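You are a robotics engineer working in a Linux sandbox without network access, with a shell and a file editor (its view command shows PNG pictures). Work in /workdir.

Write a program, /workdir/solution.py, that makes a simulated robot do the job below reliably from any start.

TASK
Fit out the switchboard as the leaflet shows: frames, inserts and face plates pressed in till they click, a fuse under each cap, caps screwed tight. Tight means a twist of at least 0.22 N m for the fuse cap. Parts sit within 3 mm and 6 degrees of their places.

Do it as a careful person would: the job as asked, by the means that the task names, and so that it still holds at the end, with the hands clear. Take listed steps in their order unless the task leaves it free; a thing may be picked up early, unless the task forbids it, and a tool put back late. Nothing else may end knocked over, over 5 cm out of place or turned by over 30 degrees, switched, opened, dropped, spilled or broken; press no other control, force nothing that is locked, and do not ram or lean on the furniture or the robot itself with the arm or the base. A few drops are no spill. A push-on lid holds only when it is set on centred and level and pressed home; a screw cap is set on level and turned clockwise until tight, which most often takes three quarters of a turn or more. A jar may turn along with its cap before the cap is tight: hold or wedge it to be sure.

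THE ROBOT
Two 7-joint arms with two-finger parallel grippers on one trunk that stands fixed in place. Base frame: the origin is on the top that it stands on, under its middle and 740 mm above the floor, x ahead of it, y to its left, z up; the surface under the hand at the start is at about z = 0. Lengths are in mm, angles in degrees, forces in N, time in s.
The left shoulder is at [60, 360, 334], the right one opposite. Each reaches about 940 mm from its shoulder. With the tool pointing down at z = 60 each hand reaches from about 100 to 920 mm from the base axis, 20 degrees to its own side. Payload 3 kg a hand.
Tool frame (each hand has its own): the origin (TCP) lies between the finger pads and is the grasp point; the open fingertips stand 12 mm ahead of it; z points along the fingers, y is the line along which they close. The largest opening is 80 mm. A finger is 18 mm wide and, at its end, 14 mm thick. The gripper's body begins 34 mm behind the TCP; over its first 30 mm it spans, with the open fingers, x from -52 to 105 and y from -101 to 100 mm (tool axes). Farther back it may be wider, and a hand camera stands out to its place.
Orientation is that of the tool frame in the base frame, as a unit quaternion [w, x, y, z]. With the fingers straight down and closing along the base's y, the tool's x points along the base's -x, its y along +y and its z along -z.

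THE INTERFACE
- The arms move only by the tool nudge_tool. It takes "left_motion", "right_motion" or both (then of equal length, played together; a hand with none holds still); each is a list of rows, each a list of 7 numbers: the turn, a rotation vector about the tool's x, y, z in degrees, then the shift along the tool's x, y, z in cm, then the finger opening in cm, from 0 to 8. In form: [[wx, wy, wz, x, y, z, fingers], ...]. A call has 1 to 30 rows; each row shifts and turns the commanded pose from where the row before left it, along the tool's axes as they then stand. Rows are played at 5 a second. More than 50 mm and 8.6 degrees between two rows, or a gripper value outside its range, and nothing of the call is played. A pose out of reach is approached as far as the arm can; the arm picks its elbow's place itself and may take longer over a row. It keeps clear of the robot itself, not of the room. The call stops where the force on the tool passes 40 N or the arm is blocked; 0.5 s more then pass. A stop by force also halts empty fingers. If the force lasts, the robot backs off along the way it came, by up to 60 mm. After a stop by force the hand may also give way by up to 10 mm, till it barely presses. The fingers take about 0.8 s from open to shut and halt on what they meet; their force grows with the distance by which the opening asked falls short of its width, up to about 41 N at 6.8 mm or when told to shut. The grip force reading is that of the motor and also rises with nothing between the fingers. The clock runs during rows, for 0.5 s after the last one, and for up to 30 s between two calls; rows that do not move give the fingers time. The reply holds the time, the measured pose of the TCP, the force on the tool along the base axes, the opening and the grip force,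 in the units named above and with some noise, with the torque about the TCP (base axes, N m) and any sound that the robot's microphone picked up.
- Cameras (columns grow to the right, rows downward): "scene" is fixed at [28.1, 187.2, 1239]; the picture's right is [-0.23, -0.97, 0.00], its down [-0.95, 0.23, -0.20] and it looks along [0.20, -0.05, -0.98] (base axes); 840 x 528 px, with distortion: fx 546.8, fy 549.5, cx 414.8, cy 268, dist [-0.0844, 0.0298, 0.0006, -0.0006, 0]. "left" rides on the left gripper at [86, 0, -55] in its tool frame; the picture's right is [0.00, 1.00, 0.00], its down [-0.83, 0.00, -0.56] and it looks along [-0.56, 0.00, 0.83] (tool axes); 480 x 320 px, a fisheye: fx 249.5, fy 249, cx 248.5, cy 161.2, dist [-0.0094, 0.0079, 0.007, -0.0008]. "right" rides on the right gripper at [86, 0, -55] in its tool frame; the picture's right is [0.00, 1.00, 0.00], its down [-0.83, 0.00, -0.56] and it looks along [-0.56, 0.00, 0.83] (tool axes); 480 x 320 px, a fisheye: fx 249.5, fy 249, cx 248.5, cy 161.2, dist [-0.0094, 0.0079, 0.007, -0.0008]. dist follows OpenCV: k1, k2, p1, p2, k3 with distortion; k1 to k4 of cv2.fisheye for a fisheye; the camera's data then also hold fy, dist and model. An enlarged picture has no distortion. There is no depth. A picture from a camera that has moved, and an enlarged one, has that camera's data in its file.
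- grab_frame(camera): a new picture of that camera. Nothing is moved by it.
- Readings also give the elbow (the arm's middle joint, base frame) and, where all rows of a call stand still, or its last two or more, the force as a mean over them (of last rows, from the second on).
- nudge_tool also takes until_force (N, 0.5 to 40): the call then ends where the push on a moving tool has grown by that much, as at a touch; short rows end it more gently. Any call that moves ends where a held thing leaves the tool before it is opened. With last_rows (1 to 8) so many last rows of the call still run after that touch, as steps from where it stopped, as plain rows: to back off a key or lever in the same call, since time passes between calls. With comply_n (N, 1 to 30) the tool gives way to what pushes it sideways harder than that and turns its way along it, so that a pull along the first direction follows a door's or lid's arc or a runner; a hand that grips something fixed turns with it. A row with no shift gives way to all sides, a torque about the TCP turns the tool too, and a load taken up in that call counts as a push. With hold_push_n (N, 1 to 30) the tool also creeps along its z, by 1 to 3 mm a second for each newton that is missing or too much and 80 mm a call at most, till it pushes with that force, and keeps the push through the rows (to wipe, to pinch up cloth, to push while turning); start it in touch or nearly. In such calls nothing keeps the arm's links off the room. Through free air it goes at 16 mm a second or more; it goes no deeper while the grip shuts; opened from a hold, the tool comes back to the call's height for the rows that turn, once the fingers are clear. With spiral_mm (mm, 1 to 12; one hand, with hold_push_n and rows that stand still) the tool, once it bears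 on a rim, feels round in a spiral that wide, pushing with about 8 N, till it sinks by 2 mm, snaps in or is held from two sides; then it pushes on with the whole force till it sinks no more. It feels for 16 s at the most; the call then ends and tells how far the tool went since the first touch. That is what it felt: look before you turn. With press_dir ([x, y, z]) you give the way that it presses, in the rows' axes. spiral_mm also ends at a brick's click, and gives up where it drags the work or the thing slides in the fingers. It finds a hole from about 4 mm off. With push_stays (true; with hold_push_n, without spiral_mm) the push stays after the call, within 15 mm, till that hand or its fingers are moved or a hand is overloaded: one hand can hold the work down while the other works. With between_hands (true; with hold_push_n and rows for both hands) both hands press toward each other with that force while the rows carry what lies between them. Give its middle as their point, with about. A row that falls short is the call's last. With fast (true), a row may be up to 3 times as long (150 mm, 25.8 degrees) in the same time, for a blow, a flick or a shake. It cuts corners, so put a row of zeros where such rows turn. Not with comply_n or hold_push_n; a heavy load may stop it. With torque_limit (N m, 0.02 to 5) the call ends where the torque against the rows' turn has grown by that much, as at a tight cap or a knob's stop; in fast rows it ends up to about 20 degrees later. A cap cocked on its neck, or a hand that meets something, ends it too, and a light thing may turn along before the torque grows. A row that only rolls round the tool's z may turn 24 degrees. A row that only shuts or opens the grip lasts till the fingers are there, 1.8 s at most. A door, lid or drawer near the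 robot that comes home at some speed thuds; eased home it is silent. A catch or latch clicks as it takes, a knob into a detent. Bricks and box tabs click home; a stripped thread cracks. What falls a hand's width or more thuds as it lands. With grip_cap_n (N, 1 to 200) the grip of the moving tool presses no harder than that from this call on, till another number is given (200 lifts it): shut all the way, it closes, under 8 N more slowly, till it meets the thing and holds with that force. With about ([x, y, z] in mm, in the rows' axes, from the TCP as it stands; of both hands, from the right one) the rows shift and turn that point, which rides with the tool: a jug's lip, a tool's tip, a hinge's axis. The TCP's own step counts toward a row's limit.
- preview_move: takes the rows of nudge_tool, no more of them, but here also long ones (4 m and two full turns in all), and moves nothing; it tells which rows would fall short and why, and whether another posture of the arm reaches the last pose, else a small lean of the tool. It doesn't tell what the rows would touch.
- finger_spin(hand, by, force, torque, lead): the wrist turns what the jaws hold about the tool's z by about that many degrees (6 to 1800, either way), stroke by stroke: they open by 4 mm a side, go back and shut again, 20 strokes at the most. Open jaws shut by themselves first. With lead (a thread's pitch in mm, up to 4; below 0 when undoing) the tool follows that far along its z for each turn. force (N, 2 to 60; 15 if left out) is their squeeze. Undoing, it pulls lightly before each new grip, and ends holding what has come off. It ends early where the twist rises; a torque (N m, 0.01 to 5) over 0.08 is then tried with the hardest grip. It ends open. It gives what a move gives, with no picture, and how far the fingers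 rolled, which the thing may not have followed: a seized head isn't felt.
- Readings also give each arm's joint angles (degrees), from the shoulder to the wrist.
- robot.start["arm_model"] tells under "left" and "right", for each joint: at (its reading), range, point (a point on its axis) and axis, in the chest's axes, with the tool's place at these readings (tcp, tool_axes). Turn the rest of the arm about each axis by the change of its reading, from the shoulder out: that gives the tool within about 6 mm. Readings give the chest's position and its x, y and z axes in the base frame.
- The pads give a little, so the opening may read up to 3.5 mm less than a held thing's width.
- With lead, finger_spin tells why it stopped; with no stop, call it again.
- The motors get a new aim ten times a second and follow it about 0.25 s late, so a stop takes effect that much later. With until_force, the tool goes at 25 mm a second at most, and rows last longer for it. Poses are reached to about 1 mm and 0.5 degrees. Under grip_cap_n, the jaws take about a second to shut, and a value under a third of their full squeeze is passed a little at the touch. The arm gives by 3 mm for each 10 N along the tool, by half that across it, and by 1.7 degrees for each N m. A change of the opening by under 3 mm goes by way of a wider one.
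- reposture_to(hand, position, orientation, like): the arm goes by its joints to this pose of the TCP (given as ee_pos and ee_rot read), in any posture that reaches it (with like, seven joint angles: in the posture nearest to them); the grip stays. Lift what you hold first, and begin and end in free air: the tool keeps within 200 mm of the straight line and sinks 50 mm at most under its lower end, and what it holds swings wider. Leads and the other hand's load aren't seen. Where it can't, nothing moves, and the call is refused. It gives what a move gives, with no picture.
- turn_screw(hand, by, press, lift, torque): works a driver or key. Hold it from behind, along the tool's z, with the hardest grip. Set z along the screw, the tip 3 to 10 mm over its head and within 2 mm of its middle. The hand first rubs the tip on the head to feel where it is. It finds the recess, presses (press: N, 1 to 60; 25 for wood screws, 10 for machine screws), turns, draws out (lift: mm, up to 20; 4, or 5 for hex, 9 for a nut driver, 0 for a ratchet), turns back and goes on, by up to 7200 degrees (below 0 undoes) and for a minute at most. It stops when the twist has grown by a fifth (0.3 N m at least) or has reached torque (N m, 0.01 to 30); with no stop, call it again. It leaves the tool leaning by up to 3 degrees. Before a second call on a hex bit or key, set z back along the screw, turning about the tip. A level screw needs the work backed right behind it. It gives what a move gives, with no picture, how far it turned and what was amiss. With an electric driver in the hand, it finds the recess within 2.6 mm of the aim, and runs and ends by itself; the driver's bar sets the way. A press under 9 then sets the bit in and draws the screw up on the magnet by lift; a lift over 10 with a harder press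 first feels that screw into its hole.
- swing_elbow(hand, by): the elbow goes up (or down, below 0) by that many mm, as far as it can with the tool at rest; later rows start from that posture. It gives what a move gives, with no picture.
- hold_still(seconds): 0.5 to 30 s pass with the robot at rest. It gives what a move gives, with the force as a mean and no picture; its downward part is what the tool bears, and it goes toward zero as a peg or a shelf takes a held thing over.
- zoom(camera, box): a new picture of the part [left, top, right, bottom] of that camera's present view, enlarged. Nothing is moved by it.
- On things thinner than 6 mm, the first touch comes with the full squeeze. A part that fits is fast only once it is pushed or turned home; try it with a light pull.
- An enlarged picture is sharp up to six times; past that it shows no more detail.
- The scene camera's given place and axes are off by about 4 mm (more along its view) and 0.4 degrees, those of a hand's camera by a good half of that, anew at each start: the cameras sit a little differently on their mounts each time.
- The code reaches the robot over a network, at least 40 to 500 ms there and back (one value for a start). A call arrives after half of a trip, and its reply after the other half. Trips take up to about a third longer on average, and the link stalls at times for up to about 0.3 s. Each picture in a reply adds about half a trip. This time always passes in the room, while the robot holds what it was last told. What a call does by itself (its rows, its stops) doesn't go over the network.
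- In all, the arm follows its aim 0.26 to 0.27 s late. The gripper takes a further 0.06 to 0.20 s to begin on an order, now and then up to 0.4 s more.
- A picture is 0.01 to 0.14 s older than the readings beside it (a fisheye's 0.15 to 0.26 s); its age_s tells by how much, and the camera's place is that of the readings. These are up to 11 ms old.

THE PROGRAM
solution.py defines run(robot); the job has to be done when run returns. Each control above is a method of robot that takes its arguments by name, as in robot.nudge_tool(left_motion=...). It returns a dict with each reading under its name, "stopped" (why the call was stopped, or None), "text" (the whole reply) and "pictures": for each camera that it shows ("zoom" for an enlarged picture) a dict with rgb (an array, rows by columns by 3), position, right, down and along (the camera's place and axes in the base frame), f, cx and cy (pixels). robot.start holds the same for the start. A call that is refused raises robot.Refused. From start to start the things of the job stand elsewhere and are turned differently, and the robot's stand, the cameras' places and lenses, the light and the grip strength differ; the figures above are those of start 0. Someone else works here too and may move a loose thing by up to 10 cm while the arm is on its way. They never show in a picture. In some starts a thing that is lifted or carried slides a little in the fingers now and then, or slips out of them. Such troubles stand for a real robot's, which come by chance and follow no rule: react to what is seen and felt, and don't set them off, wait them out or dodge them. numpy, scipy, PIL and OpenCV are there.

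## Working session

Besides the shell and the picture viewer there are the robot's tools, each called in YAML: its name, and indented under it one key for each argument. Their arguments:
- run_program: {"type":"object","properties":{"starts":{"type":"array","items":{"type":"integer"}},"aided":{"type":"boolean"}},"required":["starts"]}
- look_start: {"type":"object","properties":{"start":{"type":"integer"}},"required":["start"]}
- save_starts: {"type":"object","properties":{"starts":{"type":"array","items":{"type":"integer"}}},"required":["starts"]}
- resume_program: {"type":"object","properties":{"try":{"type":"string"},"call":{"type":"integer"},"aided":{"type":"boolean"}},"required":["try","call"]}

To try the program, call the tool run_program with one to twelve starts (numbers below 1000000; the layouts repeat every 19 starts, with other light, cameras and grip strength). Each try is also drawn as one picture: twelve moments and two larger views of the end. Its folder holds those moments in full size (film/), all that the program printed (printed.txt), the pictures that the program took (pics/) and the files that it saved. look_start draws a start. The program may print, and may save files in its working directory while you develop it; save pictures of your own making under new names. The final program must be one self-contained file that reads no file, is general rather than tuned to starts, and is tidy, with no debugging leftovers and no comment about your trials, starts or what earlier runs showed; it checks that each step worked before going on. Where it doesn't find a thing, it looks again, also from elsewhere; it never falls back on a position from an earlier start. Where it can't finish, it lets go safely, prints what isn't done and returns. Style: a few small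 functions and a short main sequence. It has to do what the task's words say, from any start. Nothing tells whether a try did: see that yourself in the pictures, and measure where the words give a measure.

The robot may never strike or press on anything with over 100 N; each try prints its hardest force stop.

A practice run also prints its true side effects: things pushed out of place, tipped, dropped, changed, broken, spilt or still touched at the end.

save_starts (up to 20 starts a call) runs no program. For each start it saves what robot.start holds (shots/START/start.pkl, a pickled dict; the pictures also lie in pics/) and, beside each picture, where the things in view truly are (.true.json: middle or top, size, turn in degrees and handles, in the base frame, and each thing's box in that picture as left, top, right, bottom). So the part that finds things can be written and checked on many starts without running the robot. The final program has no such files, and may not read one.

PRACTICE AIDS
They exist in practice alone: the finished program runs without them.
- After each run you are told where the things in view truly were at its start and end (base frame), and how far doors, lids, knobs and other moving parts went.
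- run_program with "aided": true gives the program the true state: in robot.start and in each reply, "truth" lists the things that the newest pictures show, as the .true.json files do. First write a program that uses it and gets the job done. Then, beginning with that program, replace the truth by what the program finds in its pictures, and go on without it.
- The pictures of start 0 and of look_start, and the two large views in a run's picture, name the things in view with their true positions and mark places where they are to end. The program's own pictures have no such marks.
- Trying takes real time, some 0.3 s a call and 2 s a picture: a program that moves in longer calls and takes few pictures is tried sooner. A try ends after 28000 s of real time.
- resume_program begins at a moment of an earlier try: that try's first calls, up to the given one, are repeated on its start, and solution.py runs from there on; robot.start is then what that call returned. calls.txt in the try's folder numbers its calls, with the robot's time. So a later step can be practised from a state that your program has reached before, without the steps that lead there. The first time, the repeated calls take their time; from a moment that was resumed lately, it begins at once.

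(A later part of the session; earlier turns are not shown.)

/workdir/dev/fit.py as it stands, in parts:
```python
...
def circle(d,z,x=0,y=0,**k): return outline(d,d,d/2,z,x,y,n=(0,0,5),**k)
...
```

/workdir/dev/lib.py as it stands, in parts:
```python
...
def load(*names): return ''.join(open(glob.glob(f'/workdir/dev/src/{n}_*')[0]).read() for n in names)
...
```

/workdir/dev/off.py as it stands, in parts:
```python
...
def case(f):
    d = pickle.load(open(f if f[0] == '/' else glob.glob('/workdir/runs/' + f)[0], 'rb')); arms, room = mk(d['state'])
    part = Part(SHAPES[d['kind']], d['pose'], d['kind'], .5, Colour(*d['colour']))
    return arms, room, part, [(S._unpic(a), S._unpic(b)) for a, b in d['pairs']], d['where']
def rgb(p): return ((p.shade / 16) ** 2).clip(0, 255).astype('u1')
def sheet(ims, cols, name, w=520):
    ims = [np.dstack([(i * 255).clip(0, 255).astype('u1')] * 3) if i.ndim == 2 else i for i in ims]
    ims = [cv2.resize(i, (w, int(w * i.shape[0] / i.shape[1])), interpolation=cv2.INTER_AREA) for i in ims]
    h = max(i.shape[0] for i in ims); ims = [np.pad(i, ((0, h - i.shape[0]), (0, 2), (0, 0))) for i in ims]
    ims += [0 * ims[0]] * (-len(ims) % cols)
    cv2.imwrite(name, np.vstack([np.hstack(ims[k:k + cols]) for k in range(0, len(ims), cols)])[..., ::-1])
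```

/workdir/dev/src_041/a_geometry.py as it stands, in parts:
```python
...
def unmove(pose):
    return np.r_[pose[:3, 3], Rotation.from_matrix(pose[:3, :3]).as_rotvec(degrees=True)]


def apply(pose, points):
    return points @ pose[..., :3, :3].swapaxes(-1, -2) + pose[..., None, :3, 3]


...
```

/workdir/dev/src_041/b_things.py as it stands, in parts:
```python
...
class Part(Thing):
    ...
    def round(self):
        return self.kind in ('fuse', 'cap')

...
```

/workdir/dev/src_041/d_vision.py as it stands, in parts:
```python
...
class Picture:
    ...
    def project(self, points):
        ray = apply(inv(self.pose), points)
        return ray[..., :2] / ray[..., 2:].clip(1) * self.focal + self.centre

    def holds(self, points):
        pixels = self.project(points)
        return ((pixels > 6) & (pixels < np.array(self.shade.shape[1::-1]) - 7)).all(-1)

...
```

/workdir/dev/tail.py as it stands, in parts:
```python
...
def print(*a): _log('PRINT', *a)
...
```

```bash
cd /workdir; cat dev/src/h_*.py; cat dev/tail.py; cat dev/off.py; cat dev/inj.py; cat dev/log
```

```text
# ---------------------------------------------------------------- taking parts and setting them down

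HOVER = 55
# The ways in which the hand can lean to set a part down, and places along its z with the height that the wrist needs there.
LEANS = DOWN @ move(ry=np.arange(-90, 91, 1.5))
WRIST = ((-137, 94), (-207, 100))
PAD = 3.8
# For each kind: the width between the fingers and the pose of their pads on the part. It is fitted with the first.
GRIPS = {'frame': ((28.3, move(z=10.8, rz=90)), (56, move(z=10.8))),
         'insert': ((45, move(z=20.5)), (23.3, move(z=20.5, rz=90)), (25, move(z=12.5, rx=90) @ move(ry=90))),
         'plate': ((74, move(z=10.8)), (23.4, move(48.3, 0, 10.8, rz=90)), (14, move(0, 30, 10.8))),
         'fuse': (*((12, move(z=z)) for z in (32, 4, 18)), (35.6, move(z=17.8, rx=90))),
         'cap': ((34, move(z=20.5)), (30, move(z=15, rx=90)))}
# The tilt from which each kind, let go on the table, still falls back upright.
TIPPING = {'frame': 78, 'insert': 24, 'plate': 78, 'fuse': 12, 'cap': 30}
# How high above its seat each kind comes to rest when it misses the way in.
STUCK = {'frame': 6.3, 'insert': 15, 'plate': 5.7, 'fuse': 22, 'cap': 11.5}


class Grasp(NamedTuple):
    """held is the part's pose in the tool frame. One that is not ready means setting it down and taking it again."""
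    cost: float
    tool: np.ndarray = None
    held: np.ndarray = None
    ready: bool = False
    width: float = 0.
    opening: float = 80.
    hover: float = HOVER
    arm: Arm = None
    posture: np.ndarray = None


class Errand(NamedTuple):
    """What it costs each arm to bring a part to its seat, and whether the fingers have to keep high on it there."""
    costs: dict
    shallow: bool


def turns(part, step=15):
    """The turns that leave a part as it is."""
    return np.arange(0, 360, step if part.round else 180)


def fitting_grip(part):
    """The tool's pose on a part that is ready to be fitted."""
    return GRIPS[part.kind][0][1] @ DOWN @ move(z=-PAD)


def backed_off(tool, distance):
    """A tool pose moved up square to the line along which the fingers close."""
    return move(*distance * unit([0, 0, 1] - tool[2, 1] * tool[:3, 1])) @ tool


@lru_cache(None)
def face(kind, grip):
    """Points, 1 mm apart, of the face that a finger meets in one of the grips."""
    width, pads = GRIPS[kind][grip]
    points = apply(pads, np.array(list(product(range(-60, 61), [width / 2 - .05], range(-40, 41)))))
    return points[depth(SHAPES[kind], points) < 0]


def leaning(points, held):
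    """For each of the leans, the tilt of a held part as its points touch the table, and how far the hand is then too low."""
    ups = LEANS[:, 2, :3].T
    lowest = np.min([(cloud(hand(80)) @ ups).min(0) - 1.4, *(z * ups[2] - height for z, height in WRIST)], 0)
    dip = (apply(held, points) @ ups).min(-2) - lowest
    return np.degrees(np.arccos((held[..., :3, 2] @ ups).clip(-1, 1))), dip.clip(0)


def left_tilted(part, held):
    """The tilt that is left when a part, held in these ways, is stood up as far as the hand can lean."""
    tilt, dip = leaning(np.vstack([bounds((p,)) for p in solids(part.shape)]), held)
    return np.where(dip > 0, 180, np.minimum(tilt, 180 - tilt) if part.kind == 'fuse' else tilt).min(-1)


def grasps(part, shallow, twist=0):
    """Ways to take a part, the cheapest first. The closing fingers are to turn it on the table by twist."""
    found, pose = [], move(*part.middle, rz=twist) @ move(*-part.middle) @ part.pose
    for k, (width, pads) in enumerate(GRIPS[part.kind]):
        points = face(part.kind, k)
        slides = [s for s in (0, -5, 5, -12, 12, -20, 20, -32, 32, -44, 44) if abs(s) <= apply(inv(pads), points)[:, 0].max() + 5.1]
        turn, flip, slide, tilt, lift = np.array(list(product(
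            turns(part), (0, 180)[:k + 1], slides, np.arange(-180, 180, 7.5), (0, 3.5, 7.5)))).T
        turned = pose @ move(rz=turn)
        tools = turned @ pads @ DOWN @ move(rz=flip) @ move(slide, ry=tilt) @ move(z=-PAD)
        lean, roll = np.degrees([np.arccos(-tools[:, 2, 2].clip(-1, 1)), np.arcsin(abs(tools[:, 2, 1]).clip(0, 1))])
        turned, tools, slide, tilt, lift, lean, roll = (v[(lean < 61) & (roll < 35)] for v in (turned, tools, slide, tilt, lift, lean, roll))
        tools[:, 2, 3] += (1.7 - apply(tools, bounds(hand(width)[:2]))[..., 2].min(1)).clip(0) + lift
        some = points[::len(points) // 97 + 1]
        x, _, z = np.moveaxis(apply(inv(tools) @ turned, some), -1, 0)
        hold = ((abs(x) < 8) & (abs(z - 3) < 8.5)).mean(1) * len(points) * (4 if width in (12, 34) else 1)
        ready = (k == 0) & (tilt == 0) & (slide == 0) & (lift >= shallow) & (twist == 0)
        left = left_tilted(part, inv(tools) @ turned)
        tilted = left / TIPPING[part.kind]
        cost = (12 * ~ready + 2 * k + lean / 18 + abs(tilt).clip(0, 45) / 9 + (roll + lift) / 3 + np.sqrt(abs(slide)) / 2
                + 8 * tilted.clip(0, 1) + 25 * (tilted > 1) + (left - 60).clip(0) / 2 + (40 - hold).clip(0) / 4)
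        usable = (hold > 15) & (apply(tools, cloud(hand(width)[2:]))[..., 2].min(1) > 2)
        usable &= width < 40 or abs(twist) < 20
        columns = (v[usable] for v in (cost, tools, inv(tools) @ pose, ready))
        found += [Grasp(*row, width, round(width + 6 + abs(twist) / 2)) for row in zip(*columns)]
    return sorted(found, key=lambda grasp: grasp.cost)


def landing(room, tool, opening):
    """How far above this pose the hand comes to stand on something."""
    return next((z for z in np.arange(0, 30, .5) if room.gap(Thing(hand(round(opening)), move(z=z) @ tool)) > 0), np.inf)


def plan_errand(arms, room, part, seat):
    load = replace(part, pose=inv(fitting_grip(part)))
    high = landing(room, seat @ fitting_grip(part), GRIPS[part.kind][0][0] + 4)
    return Errand({arm: min(plan_delivery(arm, load, seat, turns(part, 45))[0], 40) for arm in arms}, high > STUCK[part.kind] - 2)


def plan_grasp(room, errand, options, limit=np.inf):
    """The best of some grasps for either arm; its arm is None if there is none that costs less than the limit."""
    best, least = Grasp(limit), min(errand.costs.values())
    for n, grasp in enumerate(options):
        if grasp.cost + least + 2 + n / 150 > best.cost:
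            break
        openings = {min(80, grasp.opening + spare) for spare in (0, 6)}
        gap, opening = max((room.gap(Thing(hand(opening), grasp.tool)), opening) for opening in openings)
        if gap < 1.2:
            continue
        risk = 2 * max(2.7 - gap, 0) + 7 * sum(np.linalg.norm(unmove(inv(m) @ grasp.tool)) < 25 for m in room.mishaps)
        for hover, (arm, onward) in product((HOVER, HOVER / 2), errand.costs.items()):
            cost, above = grasp.cost + risk + 3 * (hover < HOVER) + (onward if grasp.ready else least), backed_off(grasp.tool, hover)
            if cost + 2 < best.cost and room.gap(Thing(hand(opening), above)) > 4:
                effort, posture = arm.reach(above, grasp.tool)
                if cost + effort < best.cost:
                    best = grasp._replace(cost=cost + effort, opening=opening, hover=hover, arm=arm, posture=posture)
    return best


def plan_delivery(arm, load, target, headings):
    """How an arm best brings a load to a pose, as (cost, posture above it, the pose turned by one of the headings)."""
    best = np.inf, None, None
    for heading in headings:
        pose = move(*target[:3, 3], rz=heading) @ move(*-target[:3, 3]) @ target
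        tool = pose @ inv(load.pose)
        if arm.room.gap(Thing(hand(80)[4:], tool)) > 2:
            best = min(best, (*arm.reach(move(z=HOVER) @ tool, tool), pose), key=lambda b: b[0])
    return best


def approach(arm, tool):
    """Come down to a tool pose from above it, ready to stop at a touch."""
    arm.go(backed_off(tool, np.clip(arm.aim[2, 3] - tool[2, 3], 0, 40)))
    if arm.glide(backed_off(tool, 1), 4., until_force=5) and arm.tool[2, 3] > tool[2, 3] + 3:
        raise Trouble(f'something is in the way of the {arm.side} hand')
    arm.go(tool)


def pick(room, part, grasp):
    """Look at a part closely, take it and lift it."""
    arm, name = grasp.arm, part.name
    room.mishaps.append(grasp.tool)
    arm.grip(grasp.opening)
    picture = look_from(arm, grasp.posture, np.vstack([part.corners, ring(*part.middle[:2], 45, part.middle[2])]))
    pose, support = measure(picture, part, [room.board, *room.fitted, *room.loose], *slack(part, 7, 8))
    if support < .4:
        raise Trouble(f'the {name} is not where it was seen')
    tool, part.pose = pose @ inv(part.pose) @ grasp.tool, pose
    if part is not room.stray:
        part.colour = part.colour.merge(colour_of(picture, part))
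    if part.name != name:
        raise Trouble(f'what looked like a {name} is a {part.name}')
    room.stray = part
    approach(arm, tool)
    arm.grip(0)
    if abs(arm.width + 1 - grasp.width) > 3:
        arm.grip(grasp.opening)
        raise Trouble(f'the {name} is not between the fingers')
    x, _, z = (inv(arm.tool) @ tool)[:3, 3]
    arm.load, part.pose, room.stray, room.clicked = part, move(x, 0, z) @ grasp.held, None, False
    if part.kind == 'fuse' and part.pose[2, 2] > 0:
        part.pose = part.pose @ move(z=35.6, rx=180)
    room.loose.remove(part)
    if arm.rise(grasp.hover, until_force=20):
        room.stray, room.clicked = arm.let_go(), True
        raise Trouble(f'the {name} is held fast')
    room.mishaps.pop()


def drag_out(arms, room, part):
    """Slide a part that no hand can grasp toward open table, with the finger tips pressed on top of it."""
    points, others = part.points, [thing for thing in room if thing is not part]
    clear = lambda shift: min(thing.distance(points + shift, 90.).min() for thing in others)
    blocked = lambda shift: min(clear(k * shift) for k in (.2, .4, .7)) < min(clear(0), 3) - 1
    shift = max(ring(0, 0, 50), key=lambda shift: clear(shift) - 100 * blocked(shift) + shift[0] / 5)
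    path, top = move(*np.linspace(0, shift, 22).T), points[points[:, 2] > points[:, 2].max() - 3]
    for spread, arm in product(np.linspace(5, 30, 400), arms):
        place = move(*(random.choice(top) + top.mean(0)) / 2, *random.normal(0, spread, 2))
        tool = place @ move(rz=random.uniform(0, 360)) @ DOWN @ move(z=-TIP)
        if min(room.gap(Thing(hand(0), pose)) for pose in move(z=8) @ path[::7] @ tool) > 2:
            if (posture := arm.reach(move(z=HOVER) @ tool, tool, path[-1] @ tool)[1]) is not None:
                arm.grip(0)
                arm.travel(posture)
                room.stray, part.pose = part, path[-1] @ part.pose
                approach(arm, move(z=8) @ tool)
                arm.lower(tool[2, 3] - 3, 4)
                arm.follow([arm.aim] * 8 + list(path @ arm.aim), hold_push_n=5, until_force=15)
                return
    raise Trouble(f'the {part.name} cannot be reached')


def study(arm, target):
    """See whether the load has slid in the fingers; returns the picture, which shows the target too, and the load."""
    held = replace(arm.load, pose=arm.tool @ arm.load.pose)
    picture = arm.look(np.vstack([held.corners, replace(held, pose=target).corners, ring(*target[:2, 3], 45, 50)]))
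    for span, most in (((3, 1, 0, .1, .1, .3), 2.5), ((.1, 1, 10, .1, 12, .3), 10), ((12, .6, 12, .5, 40, .5), 30)):
        pose, support = measure(picture, held, (), arm.tool @ move(z=5), span)
        if support > .5 and np.linalg.norm(apply(pose, cloud(held.shape)) - held.points, axis=1).mean() < most:
            if span[2]:
                arm.load.pose = inv(arm.tool) @ pose
                arm.load.pose[1, 3] -= (inv(arm.tool) @ pose @ inv(held.pose) @ arm.tool)[1, 3]
            return picture, replace(held, pose=pose)
    raise Trouble(f'it is not clear how the {held.name} sits in the fingers')


def settled(part):
    """The pose in which a part comes to rest when it is let go on the table."""
    up = part.pose[2, :3]
    if up[2] > np.cos(np.radians(TIPPING[part.kind])):
        side = [0, 0, 1]
    elif up[2] < -.7 or TIPPING[part.kind] > 45:
        side = [0, 0, -1]
    else:
        side = up * [1, 1, 0] * (part.round or abs(up) == abs(up[:2]).max())
    pose = part.pose @ move(0, 0, 0, *Rotation.align_vectors([up], [side])[0].as_rotvec(degrees=True))
    return move(z=-apply(pose, cloud(part.shape))[:, 2].min()) @ pose


def resting(load):
    """The load as the hand best puts it on the table at the origin, and as it will then come to rest."""
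    options = []
    for turn, dip in zip(LEANS, leaning(cloud(load.shape), load.pose)[1]):
        points = apply(turn, load.points)
        held = move(*-points.mean(0)[:2], -points[:, 2].min()) @ turn @ load.pose
        rest = settled(replace(load, pose=held))
        options.append((100 * (dip - rest[2, 2]) + np.linalg.norm(unmove(inv(held) @ rest)[3:]) + 8 * turn[2, 2], held, rest))
    return min(options, key=lambda option: option[0])[1:]


def free_places(arm, room, part, errand):
    """Moves that take a part at the origin to free places, the best first: near, and handy for the arm that goes on."""
    x, y, heading = np.mgrid[160:660:30, room.table[0, 1] + 100:room.table[1, 1] - 100:30, :360:45].reshape(3, -1)
    places, spots = move(x, y, rz=heading), np.stack([x, y], 1)
    points = apply(places, part.points[::len(part.points) // 40 + 1])
    free = np.min([*(thing.distance(points).min(1) for thing in room), cdist(room.trail[-3:], spots).min(0)], 0)
    sides = arm.side, min(errand.costs, key=errand.costs.get).side
    awkward = abs(cdist([apply(MIRROR[side], FOOT[None])[0, :2] for side in sides], spots) - 520).max(0)
    cost = awkward + np.linalg.norm(spots - arm.tool[:2, 3], axis=1) / 4 - 4 * free + random.uniform(0, 40, len(x))
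    return places[np.argsort(cost + 1e4 * (free < 16))]


def plan_set_down(arm, room, seat):
    """Where to put the load so that it is easily taken on to a seat: the posture above, the pose let go and that at rest."""
    load, errand = arm.load, plan_errand((arm, arm.other), room, arm.load, seat)
    held, rest = resting(load)
    options = grasps(replace(load, pose=rest), errand.shallow)
    options = [grasp for grasp in options if grasp.ready] or options[:120]
    floor, least, best = min(errand.costs.values()) + options[0].cost, 90, None
    for n, place in enumerate(free_places(arm, room, replace(load, pose=rest), errand)):
        if least < 12 + n * max(len(options) / 100, .1) and best:
            break
        if room.gap(Thing(hand(round(arm.width + 10)), move(z=3) @ place @ held @ inv(load.pose))) < 1:
            continue
        cost, posture, _ = plan_delivery(arm, load, place @ held, [0])
        if cost < least:
            moved = [grasp._replace(tool=place @ grasp.tool) for grasp in options]
            again = plan_grasp(room, errand, moved, floor + min(least - cost, 30))
            cost += again.cost - floor + 20 * (again.arm is None)
        if cost < least:
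            least, best = cost, (posture, place @ held, place @ rest)
    if best is None:
        raise Trouble(f'there is no room to put the {load.name} down')
    return best


def set_down(arm, room, seat):
    """Put the load on a free piece of the table, upright if the grip allows."""
    posture, target, rest = plan_set_down(arm, room, seat)
    arm.travel(posture)
    sure = False
    with suppress(Trouble):
        study(arm, target)
        sure = target[2, 2] > .99
    if arm.load:
        tool = target @ inv(arm.load.pose)
        arm.go(move(z=HOVER - 15) @ tool)
        arm.lower(tool[2, 3] + 5, 4, 4)
        sure &= abs(arm.lower(tool[2, 3] - 3, 3) - 3) < 2.9
        part = arm.let_go()
        part.pose, room.stray = rest, None if sure or part.kind == 'fuse' else part
        room.loose.append(part)
    arm.rise(HOVER)



# ================================================================ DEV TAIL
import time as _time, pickle as _pickle, traceback as _tb, resource as _res
np.set_printoptions(precision=2, suppress=True, linewidth=200)
_S = dict(cpu=0, t=0, n=0, k=0, arms=None, room=None, log=[])
def _log(*a):
    _S['log'].append(f"[{_S['n']:3d} {_S['t']:6.1f}] " + ' '.join(str(x) for x in a))
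    open('log.txt', 'w').write('\n'.join(_S['log']) + '\n')
class _Robot:
    def __init__(s, r): s.r = r; s.start = r.start; s.Refused = r.Refused
    def __getattr__(s, name):
        def call(**k):
            try: r = getattr(s.r, name)(**k)
            except s.r.Refused as e:
                _log('REFUSED', name, e, [a.joints for a in _S['arms'] if a.side == k.get('hand')], np.array(k.get('like', [])), np.array(k.get('position', []))); raise
            if r.get('truth'): _S['truth'] = r['truth']
            _S['n'] += 1; _S['t'] = r.get('time_s', _S['t'])
            side = k.get('hand') or ('left' if 'left_motion' in k else 'right')
            extra = [l for l in r['text'].split('\n') if l and not l.startswith(('left_', 'right_', 'left joint', 'right joint', 'chest', 'time_s', 'head', 'stops so', 'stopped'))]
            if name != 'zoom' and (r['stopped'] or extra or k.get('until_force') or _S.get('ref') is not None and r[side + '_ee_pos'][2] < _S['ref'][2] + 26):
                _log('   ', name[:6], side[0], *(f'{a[:6]}={b}' for a, b in k.items() if a in ('until_force', 'spiral_mm', 'by')), *(['rel', (r[side + '_ee_pos'] - _S['ref']).round(1)] if _S.get('ref') is not None else [r[side + '_ee_pos']]), 'F', r[side + '_contact_force'], 'w', r[side + '_grip_width'], *([np.round(r[side + '_joint angles'])] if name == 'finger_spin' else []), (r['stopped'] or '').replace('the force on the tool', 'F').replace('stopped in row', 'row').replace(f' ({side} hand)', '')[:34], *[e[:150].replace(f'the {side} tool went since the first touch', 'went') for e in extra])
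            return r
        return call
def _overlay(tag, picture, pairs):
    im = cv2.resize((picture.shade / 16) ** 2, None, fx=2, fy=2).clip(0, 255).astype('u1')[..., ::-1].copy()
    for sight, pose, col in pairs:
        for u in sight.pixels(pose): cv2.circle(im, tuple(((u + .5) * 2 * 16 - 8).round().astype(int).tolist()), 20, col, -1, cv2.LINE_AA, 4)
    _S['k'] += 1; cv2.imwrite(f"o{_S['n']:03d}_{_S['k']}_{tag}.jpg", im)
def _wrap(name):
    def deco(f):
        inner = globals()[name]; globals()[name] = lambda *a, **k: f(inner, *a, **k)
    return deco
@_wrap('measure')
def _(f, picture, thing, others, pivot, span):
    pose, sup = f(picture, thing, others, pivot, span)
    if thing.shape is not BOARD: _log('  measure', getattr(thing, 'name', 'board'), unmove(inv(pivot) @ pose @ inv(thing.pose) @ pivot), 'sup %.2f' % sup)
    s = Sight(picture, Thing(thing.shape, pose), others)
    if len(s.points): _overlay(getattr(thing, 'kind', 'board'), picture, [(s, pose, (0, 255, 255))])
    return pose, sup
@_wrap('colour_of')
def _(f, picture, part):
    c = f(picture, part)
    if c.groove is not None and part.kind == 'insert': _log('  colour', np.array(c))
    return c
@_wrap('aim_at')
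def _(f, arm, room, seat):
    seen = f(arm, room, seat); _S['ref'] = (seen @ inv(arm.load.pose))[:3, 3]; _log('  seat', unmove(inv(seat) @ seen), 'level %.1f' % _S['ref'][2]); return seen
@_wrap('settle')
def _(f, sights, poses, pivot, spread):
    m = f(sights, poses, pivot, spread)
    if spread[2] == .05: _overlay('seat', sights[0].picture, [(s, m @ p, (255, 0, 255)) for s, p in zip(sights, poses)])
    return m
@_wrap('calibrate')
def _(f, arm, board):
    f(arm, board); _log('calibrated', arm.side, unmove(arm.camera_fix), unmove(board.pose))
_init = Picture.__init__
def _pinit(self, data, fix, fingers, wood=None):
    _init(self, data, fix, fingers, wood); self.raw = ({k: v for k, v in data.items() if k != 'rgb'}, data['rgb'], wood); self.raw[0].setdefault('truth', _S.get('truth'))
Picture.__init__ = _pinit
def _plainpic(p): return p and (p.raw[0], cv2.imencode('.png', p.raw[1])[1], p.raw[2], p.fix, [tuple(q) for q in p.fingers.shape], p.fingers.pose)
def _unpic(t): return t and Picture({**t[0], 'rgb': cv2.imdecode(t[1], 1)}, t[3], Thing(tuple(Prism(*q) for q in t[4]), t[5]), t[2])
def _state(arms, room):
    plain = lambda ps: [(p.kind, p.pose, p.score, tuple(p.colour)) for p in ps]
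    return dict(n=_S['n'], t=_S['t'], fixed=[([tuple(q) for q in t.shape], t.pose) for t in room.fixed], table=room.table, floor=room.floor, loose=plain(room.loose), fitted=plain(room.fitted),
        trail=room.trail, arms=[(a.camera_fix, a.wood, a.opening) for a in arms], joints=[a.joints for a in arms])
def _restore(d, arms, room):
    room.fixed[3:] = [Thing(tuple(Prism(*q) for q in s), p) for s, p in d['fixed'][3:]]; room.board = room.fixed[5]; room.board.shape = BOARD
    room.table, room.floor, room.trail = d['table'], d['floor'], d['trail']
    room.loose, room.fitted = ([Part(SHAPES[k], p, k, s, Colour(*c)) for k, p, s, c in d[key]] for key in ('loose', 'fitted'))
    for a, v in zip(arms, d['arms']): a.camera_fix, a.wood, a.opening = v
@_wrap('survey')
def _(f, arms, room):
    _S['arms'], _S['room'] = arms, room
    if arms[0].robot.start['time_s'] > 0:
        d = _pickle.load(open('/workdir/resume.pkl', 'rb')); _S['n'] = d['n']
        _restore(d, arms, room)
        _S['skip'] = len(room.fitted)
        if 'stray' in d: k, p, c = d['stray']; room.stray = Part(SHAPES[k], p, k, .6, Colour(*c))
        _S['stop'] = d.get('stop')
    else: f(arms, room)
    _log('survey', [(p.name, p.middle[:2].round().tolist(), round(float(p.score), 2)) for p in room.loose])
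@_wrap('look_down')
def _(f, arms, x, y, h, r):
    p = f(arms, x, y, h, r); _log('  look', round(x), round(y), None if p is None else p.pose[:3, 3].round()); return p
@_wrap('find')
def _(f, arms, room, name, cost):
    _S['ref'] = None; p = f(arms, room, name, cost); p and _log('found', p.name, unmove(p.pose).round(1), 'score %.2f' % p.score, np.array(p.colour, float)); return p
@_wrap('take_and_fit')
def _(f, arms, room, part, seats):
    _S['cpu'] = _time.process_time(); return f(arms, room, part, seats)
@_wrap('pick')
def _(f, room, part, g):
    _log('  grasp', g.arm.side, 'cost %.0f' % g.cost, 'w', g.width, g.opening, 'ready' if g.ready else 'STAGE', 'z', g.tool[:3, 2], 'hover', g.hover, g.posture.round(), 'cpu %.1f' % (_time.process_time() - _S['cpu'])); return f(room, part, g)
@_wrap('plan_set_down')
def _(f, *a):
    t = _time.process_time(); r = f(*a); _log('  plan down cpu %.1f' % (_time.process_time() - t), r[0].round()); return r
@_wrap('set_down')
def _(f, arm, room, seat):
    _S['ref'] = None; f(arm, room, seat); _log('  set down', unmove(room.loose[-1].pose).round(1), 'UNSURE' if room.stray else '')
@_wrap('drag_out')
def _(f, arms, room, part):
    _log('DRAG', part.name, part.middle); f(arms, room, part); _log('  dragged to', part.middle)
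@_wrap('touch')
def _(f, arm, part):
    h = f(arm, part); _log('  touch', part.name, '%.1f' % h, 'clicked' if arm.room.clicked else ''); return h
@_wrap('recover')
def _(f, arms, room):
    _S['ref'] = None; _log('RECOVER', room.stray.name, unmove(room.stray.pose).round(1)); p = f(arms, room); p and _log('recovered', unmove(p.pose).round(1), 'middle', p.middle); return p
@_wrap('rough_poses')
def _(f, room, shape, pairs, x, y, reach):
    if reach > 100 and room.stray:
        _S['k'] += 1; part = room.stray
        _pickle.dump(dict(state=_state(_S['arms'], room), kind=part.kind, colour=tuple(part.colour), pose=part.pose, pairs=[(_plainpic(a), _plainpic(b)) for a, b in pairs], where=(x, y, reach)), open(f"rough{_S['n']:03d}.pkl", 'wb'))
    r = f(room, shape, pairs, x, y, reach)
    if reach > 100 and room.stray: _log('  rough', round(x), round(y), len(pairs), r and Thing(shape, r[0]).middle.round())
    return r
@_wrap('locate')
def _(f, room, shape, pairs, x, y, reach):
    part = room.stray
    if not part: return f(room, shape, pairs, x, y, reach)
    _pickle.dump(dict(state=_state(_S['arms'], room), kind=part.kind, colour=tuple(part.colour), pose=part.pose, pairs=[(_plainpic(a), _plainpic(b)) for a, b in pairs], where=(x, y, reach)), open(f"locate{_S['n']:03d}.pkl", 'wb'))
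    t = _time.process_time(); pose = f(room, shape, pairs, x, y, reach)
    near = [(q['name'][:8], q['centre'], q.get('tilt', 0)) for q in _S.get('truth') or [] if np.hypot(q['centre'][0] - x, q['centre'][1] - y) < 40]
    _log('  locate', round(x), round(y), None if pose is None else (Thing(shape, pose).middle.round(), 'tilt %.0f' % np.degrees(np.arccos(pose[2, 2].clip(-1, 1)))), 'cpu %.0f' % (_time.process_time() - t), near)
    if pose is not None:
        for p, _ in pairs:
            s = Sight(p, Thing(shape, pose), [room.board, *room.fitted])
            if len(s.points): _overlay('stray', p, [(s, pose, (0, 0, 255))])
    return pose
_route = Arm.route
def _proute(self, goal, count):
    t = _time.process_time(); way = _route(self, goal, count); t = _time.process_time() - t
    if way is None or t > 3: _log('  route', self.side, count, 'NONE' if way is None else len(way), 'cpu %.1f' % t, self.joints, goal, self.other.joints, self.load and self.load.name)
    return way
Arm.route = _proute
@_wrap('do_step')
def _(f, arms, room, name, places):
    if _S.get('skip'): _S['skip'] -= 1; return
    if _S.get('stop') and len(room.fitted) >= _S['stop']: raise Trouble('enough')
    _log('STEP', name, places[0], 'rss', _res.getrusage(0).ru_maxrss // 1024)
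    _pickle.dump(_state(arms, room), open(f'state{len(room.fitted):02d}.pkl', 'wb'))
    f(arms, room, name, places)
_print = print
def print(*a): _log('PRINT', *a)
@_wrap('run')
def _(f, robot):
    t = _time.time()
    try: f(_Robot(robot))
    except Exception: _log(_tb.format_exc()); raise
    _print('fitted', len(_S['room'].fitted), 'calls', _S['n'], 'sim', _S['t'], 'real', round(_time.time() - t), 'cpu', round(_time.process_time()), 'rss', _res.getrusage(0).ru_maxrss // 1024)
"""offline helpers: rebuild arms/room from a saved state, load saved locate inputs"""
import sys, pickle, time, glob, os
sys.path.insert(0, '/workdir'); os.chdir('/tmp')
from solution import *
import solution as S
from builtins import print
def mk(d):
    room = Room(); arms = []
    for k, side in enumerate(('left', 'right')):
        a = Arm.__new__(Arm); a.robot, a.side, a.room = None, side, room
        a.opening, a.load, a.camera_fix, a.wood, a.way = 80., None, move(), None, []
        a.dead_ends = [np.full(7, np.inf)]; a.joints = PARKED.copy(); a.tool = a.aim = forward(side, PARKED)[0]; a.width = 80
        arms.append(a)
    arms[0].other, arms[1].other = arms[1], arms[0]
    S._restore(d, arms, room); S._S['arms'] = arms
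    return arms, room
def case(f):
    d = pickle.load(open(f if f[0] == '/' else glob.glob('/workdir/runs/' + f)[0], 'rb')); arms, room = mk(d['state'])
    part = Part(SHAPES[d['kind']], d['pose'], d['kind'], .5, Colour(*d['colour']))
    return arms, room, part, [(S._unpic(a), S._unpic(b)) for a, b in d['pairs']], d['where']
def rgb(p): return ((p.shade / 16) ** 2).clip(0, 255).astype('u1')
def sheet(ims, cols, name, w=520):
    ims = [np.dstack([(i * 255).clip(0, 255).astype('u1')] * 3) if i.ndim == 2 else i for i in ims]
    ims = [cv2.resize(i, (w, int(w * i.shape[0] / i.shape[1])), interpolation=cv2.INTER_AREA) for i in ims]
    h = max(i.shape[0] for i in ims); ims = [np.pad(i, ((0, h - i.shape[0]), (0, 2), (0, 0))) for i in ims]
    ims += [0 * ims[0]] * (-len(ims) % cols)
    cv2.imwrite(name, np.vstack([np.hstack(ims[k:k + cols]) for k in range(0, len(ims), cols)])[..., ::-1])

# ---- dev only: parts are let go on the way, to practise finding them again
_rep = Arm.reposture
def _rng(room): return _S.setdefault('rng', np.random.default_rng(int(abs(room.board.pose[0, 3]) * 1000)))
def _irep(self, tool, like):
    if self.load and _S.get('drops', 0) > 0 and _rng(self.room).random() < .4:
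        _S['drops'] -= 1
        q = self.joints + _rng(self.room).uniform(0.1, 1) * (like - self.joints)
        if abs(like - self.joints).max() > 6: _rep(self, forward(self.side, q)[0], q)
        _log('INJECT', self.tool[:3, 3])
        self.opening = min(80, self.width + 8); load, self.load = self.load, None
        self.follow([self.aim]); self.load = load
        self.check_load('left the tool')
    return _rep(self, tool, like)
Arm.reposture = _irep
@_wrap('do_step')
def _(f, arms, room, name, places):
    _S['drops'] = int(_rng(room).random() < {'fuse': .7, 'cap': .7, 'plate': .1}.get(name, .12))
    f(arms, room, name, places)
@_wrap('take_and_fit')
def _(f, arms, room, part, seats):
    if part.pose[2, 3] < 30 and part.kind != 'fuse' and _rng(room).random() < .04: return drag_out(arms, room, part)
    return f(arms, room, part, seats)
#!/bin/bash
# log RUN FROM TO [grep -v pattern]
cat /workdir/runs/$1*/log.txt | awk -F'[][]' -v a=$2 -v b=$3 '{split($2,c," "); if (c[1]>=a && c[1]<=b) print}' | grep -Ev "${4:-  look}" | sed -E 's/ +/ /g; s/\[ /[/g; s/ \]/]/g; s/^\[([0-9]+) [0-9.]+\]/\1/' | cut -c1-190
```

```bash
cd /workdir; dev/log 046_start82 860 1000 'zzz' | head -70; ls runs/046_start82 | tail -30; ls runs/046_start82/pics | tail -50 | tr '\n' ' '
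```

```text
860 PRINT the fuse slipped out of the fingers; trying again
861 RECOVER fuse [391.4 75.7 75.9 -0. -0. -0.1]
872 rough 341 196 3 []
880 rough 391 76 3 []
882 look 139 27 [139. 25. 351.]
882 found fuse [138.7 29.4 0. 0. 0. 0.] score 0.84 [-0.28 -0.03 0.73 0.83 nan]
882 grasp left cost 4 w 12 24 ready z [0. -0. -1.] hover 55 [55. -1. 22. 167. 1. 14. -44.] cpu 2.0
886 measure fuse [-0.01 0.27 -0. -0. 0. -0.] sup 0.70
888 nudge_ l until_=5 [139.4, 29.4, 36.5] F [0.1, -0.3, 0.5] w 23.7 
891 nudge_ l until_=20 [139.0, 30.0, 90.5] F [0.1, -0.4, -0.5] w 11.3 
894 measure fuse [-0.7 0.97 -0. -0.01 -0.01 -0.] sup 0.68
894 seat [0.15 0.25 -0.01 0. 0.01 -0.05] level 59.8
896 nudge_ l until_=5 rel [-0. -0.4 25.5] F [-0.4, 0.0, 0.5] w 11.2 
897 repost l rel [-0.3 -0.3 24.1] F [0.5, 0.9, -0.4] w 11.2 
898 repost l rel [-0.5 -0.1 21.1] F [-1.6, 0.0, 3.0] w 11.2 
899 nudge_ l until_=8 rel [-0.7 -0.3 0.] F [-0.8, -0.7, 0.3] w 11.2 row 17: F changed by as much as wa
900 nudge_ l rel [-0.3 0.4 0.1] F [0.5, -0.4, 0.2] w 18.7 
904 nudge_ l until_=6 rel [0.8 -0.2 12.5] F [0.2, -0.8, 0.2] w 0.0 row 27: F changed by as much as wa
904 touch fuse -0.0 
904 STEP fuse (-38, -178.1, 24) rss 583
915 look 138 28 [138. 26. 351.]
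918 look 440 89 [439. 90. 422.]
920 look 563 81 [562. 82. 351.]
922 look 660 89 [659. 90. 422.]
925 look 220 89 [220. 87. 421.]
927 look 0 89 [2. 88. 421.]
930 look 220 -138 [220. -140. 421.]
932 look 440 -138 [438. -138. 421.]
935 look 0 -138 [-2. -139. 418.]
938 look 660 -138 [661. -140. 418.]
942 look 660 316 [661. 314. 421.]
944 look 440 316 [439. 315. 421.]
946 look 220 316 [220. 314. 421.]
948 look 0 316 [51. 225. 408.]
951 look 220 -365 [219. -366. 419.]
955 look 0 -365 [-99. -365. 406.]
960 look 440 -365 [439. -364. 418.]
962 look 660 -365 [660. -364. 418.]
965 look 660 543 [661. 541. 421.]
967 look 440 543 [441. 541. 421.]
969 look 220 543 [223. 542. 421.]
971 look 0 543 [3. 543. 421.]
974 look 660 770 [661. 768. 421.]
976 look 440 770 [443. 768. 421.]
976 PRINT no fuse stands upright on the table
976 RECOVER fuse [563. 63. 6. -69.3 69.3 69.3]
986 rough 563 81 3 []
996 rough 341 196 3 []
996 PRINT Stopped: the fuse could not be fitted. Not fitted: fuse, cap, cap.
o886_104_fuse.jpg
o894_105_fuse.jpg
o894_106_seat.jpg
pics
printed.txt
rough476.pkl
rough510.pkl
rough544.pkl
rough872.pkl
rough880.pkl
rough986.pkl
rough996.pkl
solution.py
state00.pkl
state01.pkl
state02.pkl
state03.pkl
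state04.pkl
state05.pkl
state06.pkl
state07.pkl
state08.pkl
state09.pkl
state10.pkl
state11.pkl
state12.pkl
state13.pkl
state14.pkl
state15.pkl
state16.pkl
905_zoom.json 905_zoom.png 907_zoom.json 907_zoom.png 909_zoom.json 909_zoom.png 913_zoom.json 913_zoom.png 928_zoom.json 928_zoom.png 932_zoom.json 932_zoom.png 934_zoom.json 934_zoom.png 937_zoom.json 937_zoom.png 939_zoom.json 939_zoom.png 942_zoom.json 942_zoom.png 944_zoom.json 944_zoom.png 948_zoom.json 948_zoom.png 956_zoom.json 956_zoom.png 971_zoom.json 971_zoom.png 974_zoom.json 974_zoom.png 976_zoom.json 976_zoom.png 978_zoom.json 978_zoom.png 981_zoom.json 981_zoom.png 983_zoom.json 983_zoom.png 985_zoom.json 985_zoom.png 988_zoom.json 988_zoom.png 990_zoom.json 990_zoom.png 993_zoom.json 993_zoom.png 995_zoom.json 995_zoom.png 998_zoom.json 998_zoom.png 
```

```bash
cd /workdir; dev/build; cat > /tmp/a1.py <<'E'
from off import *
arms, room, part, pairs, (x,y,r) = case('046_start82/rough986.pkl')
ims=[]
for p,_ in pairs:
    u=p.project(np.array([[563,81,6.]]))[0].astype(int)
    sl=(slice(max(u[1]-50,0),u[1]+50), slice(max(u[0]-50,0),u[0]+50))
    ims+= [rgb(p), rgb(p)[sl], p.table[sl]]
    print([ (q['name'],q['centre'],q.get('tilt'), q.get('turn')) for q in p.raw[0]['truth'] if 'fuse' in q['name']])
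sheet(ims,3,'/tmp/s.png',400)
E
dev/py /tmp/a1.py; ls runs/046_start82/pics | head -3
```

```text
1833 solution.py
[('cartridge fuse', [379.0, 64.0, 42.0], 0, None), ('cartridge fuse', [563.0, 81.0, 6.0], 90, None)]
[('cartridge fuse', [379.0, 64.0, 42.0], 0, None), ('cartridge fuse', [563.0, 81.0, 6.0], 90, None)]
[('cartridge fuse', [379.0, 64.0, 42.0], 0, None), ('cartridge fuse', [563.0, 81.0, 6.0], 90, None)]
000_left.json
000_left.png
000_right.json
```

View /tmp/s.png

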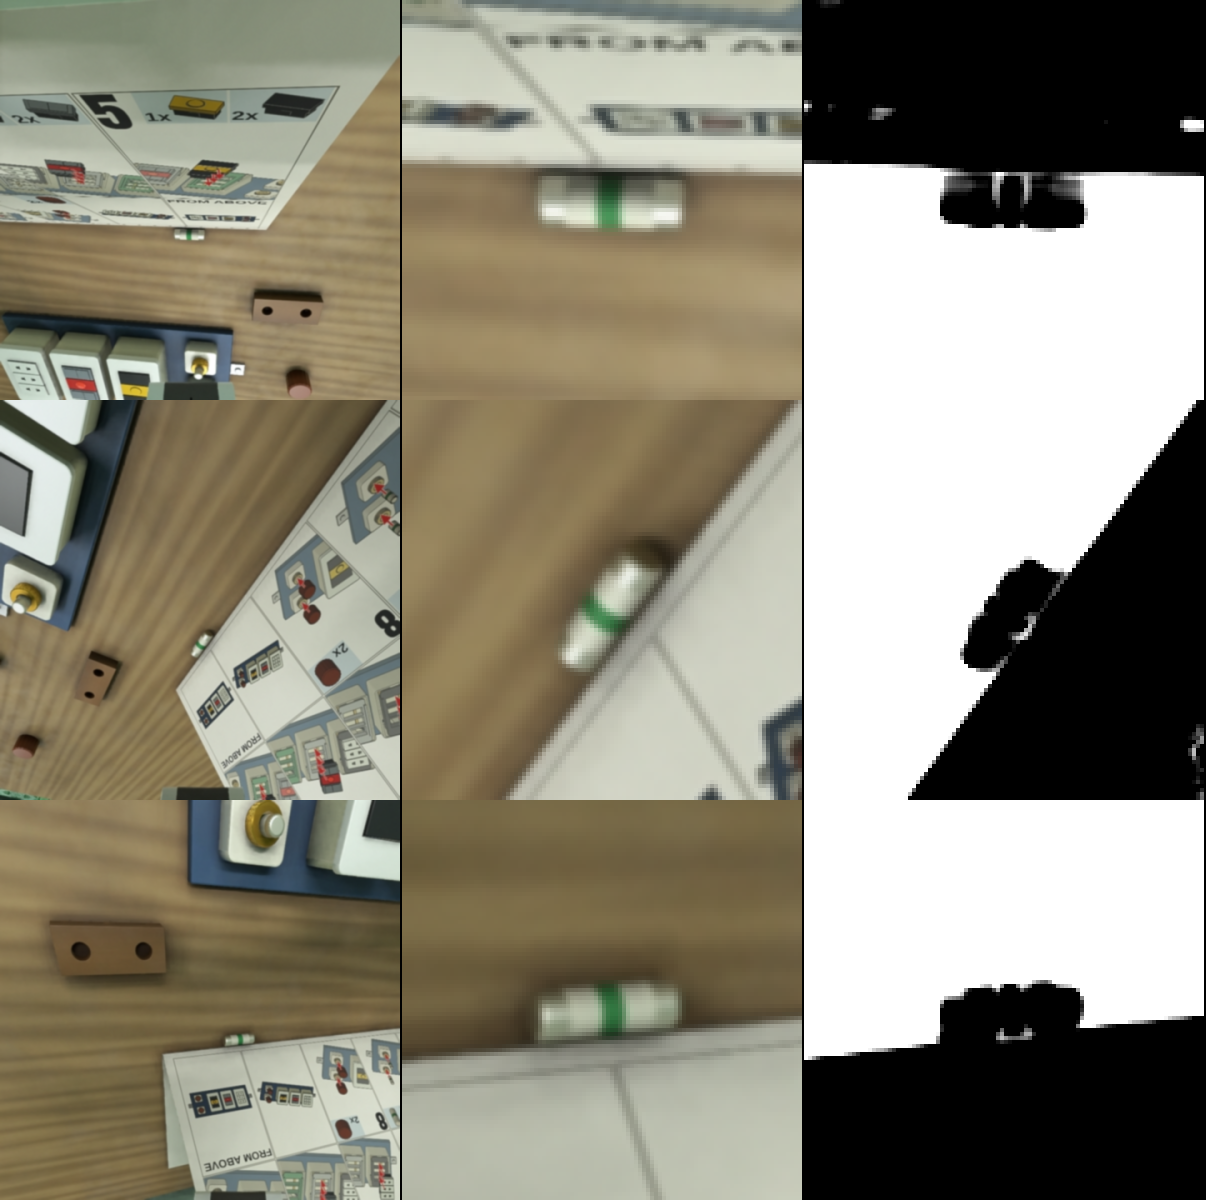

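```bash
cd /workdir; cat > /tmp/a1.py <<'E'
from off import *
for f in sorted(glob.glob('/workdir/runs/046_start*/locate*.pkl')):
    if f.split('/')[-2] in globals().setdefault('done', set()): continue
    d = pickle.load(open(f,'rb'))
    tr = [q for a,b in d['pairs'] for q in a[0].get('truth') or [] if 'leaf' in q['name']]
    if not tr: continue
    done.add(f.split('/')[-2])
    print(f.split('/')[-2], unmove(d['state']['fixed'][6][1]).round(1), {k:v for k,v in tr[0].items() if k not in ('name','box')})
E
dev/py /tmp/a1.py; ls shots | head -30 | tr '\n' ' '; python - <<'E'
import json,glob
f=sorted(glob.glob('/workdir/shots/*/pics/*scene*.true.json'))[0]
d=json.load(open(f)); 
for q in (d if isinstance(d,list) else d.get('things',d)): print(str(q)[:200])
E
```

```text
0 1 10 11 12 13 14 15 16 17 18 2 3 4 5 6 7 8 9 {'name': 'cartridge fuse', 'centre': [517.0, -231.0, 18.0], 'size': [12.0, 12.0, 36.0], 'yaw': 101.0, 'tilt': 0, 'foot_top_z': [0.0, 36.0], 'box': [531, 132, 538, 142]}
{'name': 'cartridge fuse', 'centre': [274.0, -172.0, 18.0], 'size': [12.0, 12.0, 36.0], 'yaw': -87.0, 'tilt': 0, 'foot_top_z': [0.0, 36.0], 'box': [535, 233, 543, 241]}
{'name': 'black mounting frame', 'centre': [250.0, 412.0, 7.0], 'size': [56.0, 108.0, 14.0], 'yaw': -38.0, 'tilt': 0, 'foot_top_z': [0.0, 14.0], 'box': [268, 284, 319, 318]}
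{'name': 'socket insert', 'centre': [562.0, -157.0, 13.0], 'size': [45.0, 23.0, 25.0], 'yaw': 114.0, 'tilt': 0, 'foot_top_z': [0.0, 25.0], 'box': [490, 116, 510, 137]}
{'name': 'socket insert', 'centre': [221.0, -299.0, 13.0], 'size': [45.0, 23.0, 25.0], 'yaw': -170.0, 'tilt': 0, 'foot_top_z': [0.0, 25.0], 'box': [587, 235, 606, 258]}
{'name': 'socket insert', 'centre': [422.0, -400.0, 13.0], 'size': [45.0, 23.0, 25.0], 'yaw': -153.0, 'tilt': 0, 'foot_top_z': [0.0, 25.0], 'box': [601, 149, 622, 170]}
{'name': 'face plate', 'centre': [483.0, 331.0, 5.0], 'size': [74.0, 120.0, 9.0], 'yaw': -94.0, 'tilt': 0, 'foot_top_z': [0.0, 9.0], 'box': [294, 176, 327, 228]}
{'name': 'switch insert', 'centre': [187.0, -23.0, 13.0], 'size': [45.0, 23.0, 25.0], 'yaw': 157.0, 'tilt': 0, 'foot_top_z': [0.0, 25.0], 'box': [480, 278, 493, 298]}
{'name': 'pilot lamp', 'centre': [650.0, -224.0, 13.0], 'size': [45.0, 23.0, 25.0], 'yaw': 125.0, 'tilt': 0, 'foot_top_z': [0.0, 25.0], 'box': [507, 78, 526, 100]}
{'name': 'switch insert', 'centre': [168.0, -232.0, 13.0], 'size': [45.0, 23.0, 25.0], 'yaw': -172.0, 'tilt': 0, 'foot_top_z': [0.0, 25.0], 'box': [567, 264, 585, 286]}
{'name': 'face plate', 'centre': [464.0, 471.0, 5.0], 'size': [74.0, 120.0, 9.0], 'yaw': -90.0, 'tilt': 0, 'foot_top_z': [0.0, 9.0]}
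{'name': 'green mounting frame', 'centre': [144.0, 177.0, 7.0], 'size': [56.0, 108.0, 14.0], 'yaw': 60.0, 'tilt': 0, 'foot_top_z': [0.0, 14.0], 'box': [386, 302, 423, 353]}
{'name': 'blank insert', 'centre': [210.0, 58.0, 13.0], 'size': [45.0, 23.0, 25.0], 'yaw': -42.0, 'tilt': 0, 'foot_top_z': [0.0, 25.0], 'box': [441, 275, 459, 297]}
{'name': 'bell push', 'centre': [132.0, -120.0, 13.0], 'size': [45.0, 23.0, 25.0], 'yaw': -77.0, 'tilt': 0, 'foot_top_z': [0.0, 25.0], 'box': [523, 293, 545, 311]}
{'name': 'blank insert', 'centre': [327.0, -150.0, 13.0], 'size': [45.0, 23.0, 25.0], 'yaw': -104.0, 'tilt': 0, 'foot_top_z': [0.0, 25.0], 'box': [514, 212, 534, 224]}
{'name': 'face plate', 'centre': [467.0, 643.0, 5.0], 'size': [74.0, 120.0, 9.0], 'yaw': 5.0, 'tilt': 0, 'foot_top_z': [0.0, 9.0], 'box': [153, 226, 168, 260]}
```

```bash
cd /workdir; cat > /tmp/a1.py <<'E'
from off import *
ims=[]
for f in ('046_start82/rough986.pkl','046_start82/rough996.pkl'):
  arms, room, part, pairs, (x,y,r) = case(f)
  L=room.fixed[6]
  print(unmove(L.pose))
  for p,_ in pairs:
    im=rgb(p).copy()
    for a,b in (((-100,-212.5,0),(-100,212.5,0)),((-100,-212.5,0),(54,-212.5,280)),((-100,212.5,0),(54,212.5,280)),((54,-212.5,280),(54,212.5,280)),((-100,-212.5,0),(100,-212.5,0)),((-100,212.5,0),(100,212.5,0))):
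        P=apply(L.pose,np.linspace(a,b,60)); P=P[p.holds(P)]
        for u in p.project(P): cv2.circle(im,tuple(u.round().astype(int).tolist()),1,(255,0,255),-1)
    ims.append(im)
sheet(ims,3,'/tmp/s.png',600)
E
dev/py /tmp/a1.py
```

```text
[672. 197.   0.   0.   0.   0.]
[672. 197.   0.   0.   0.   0.]
```

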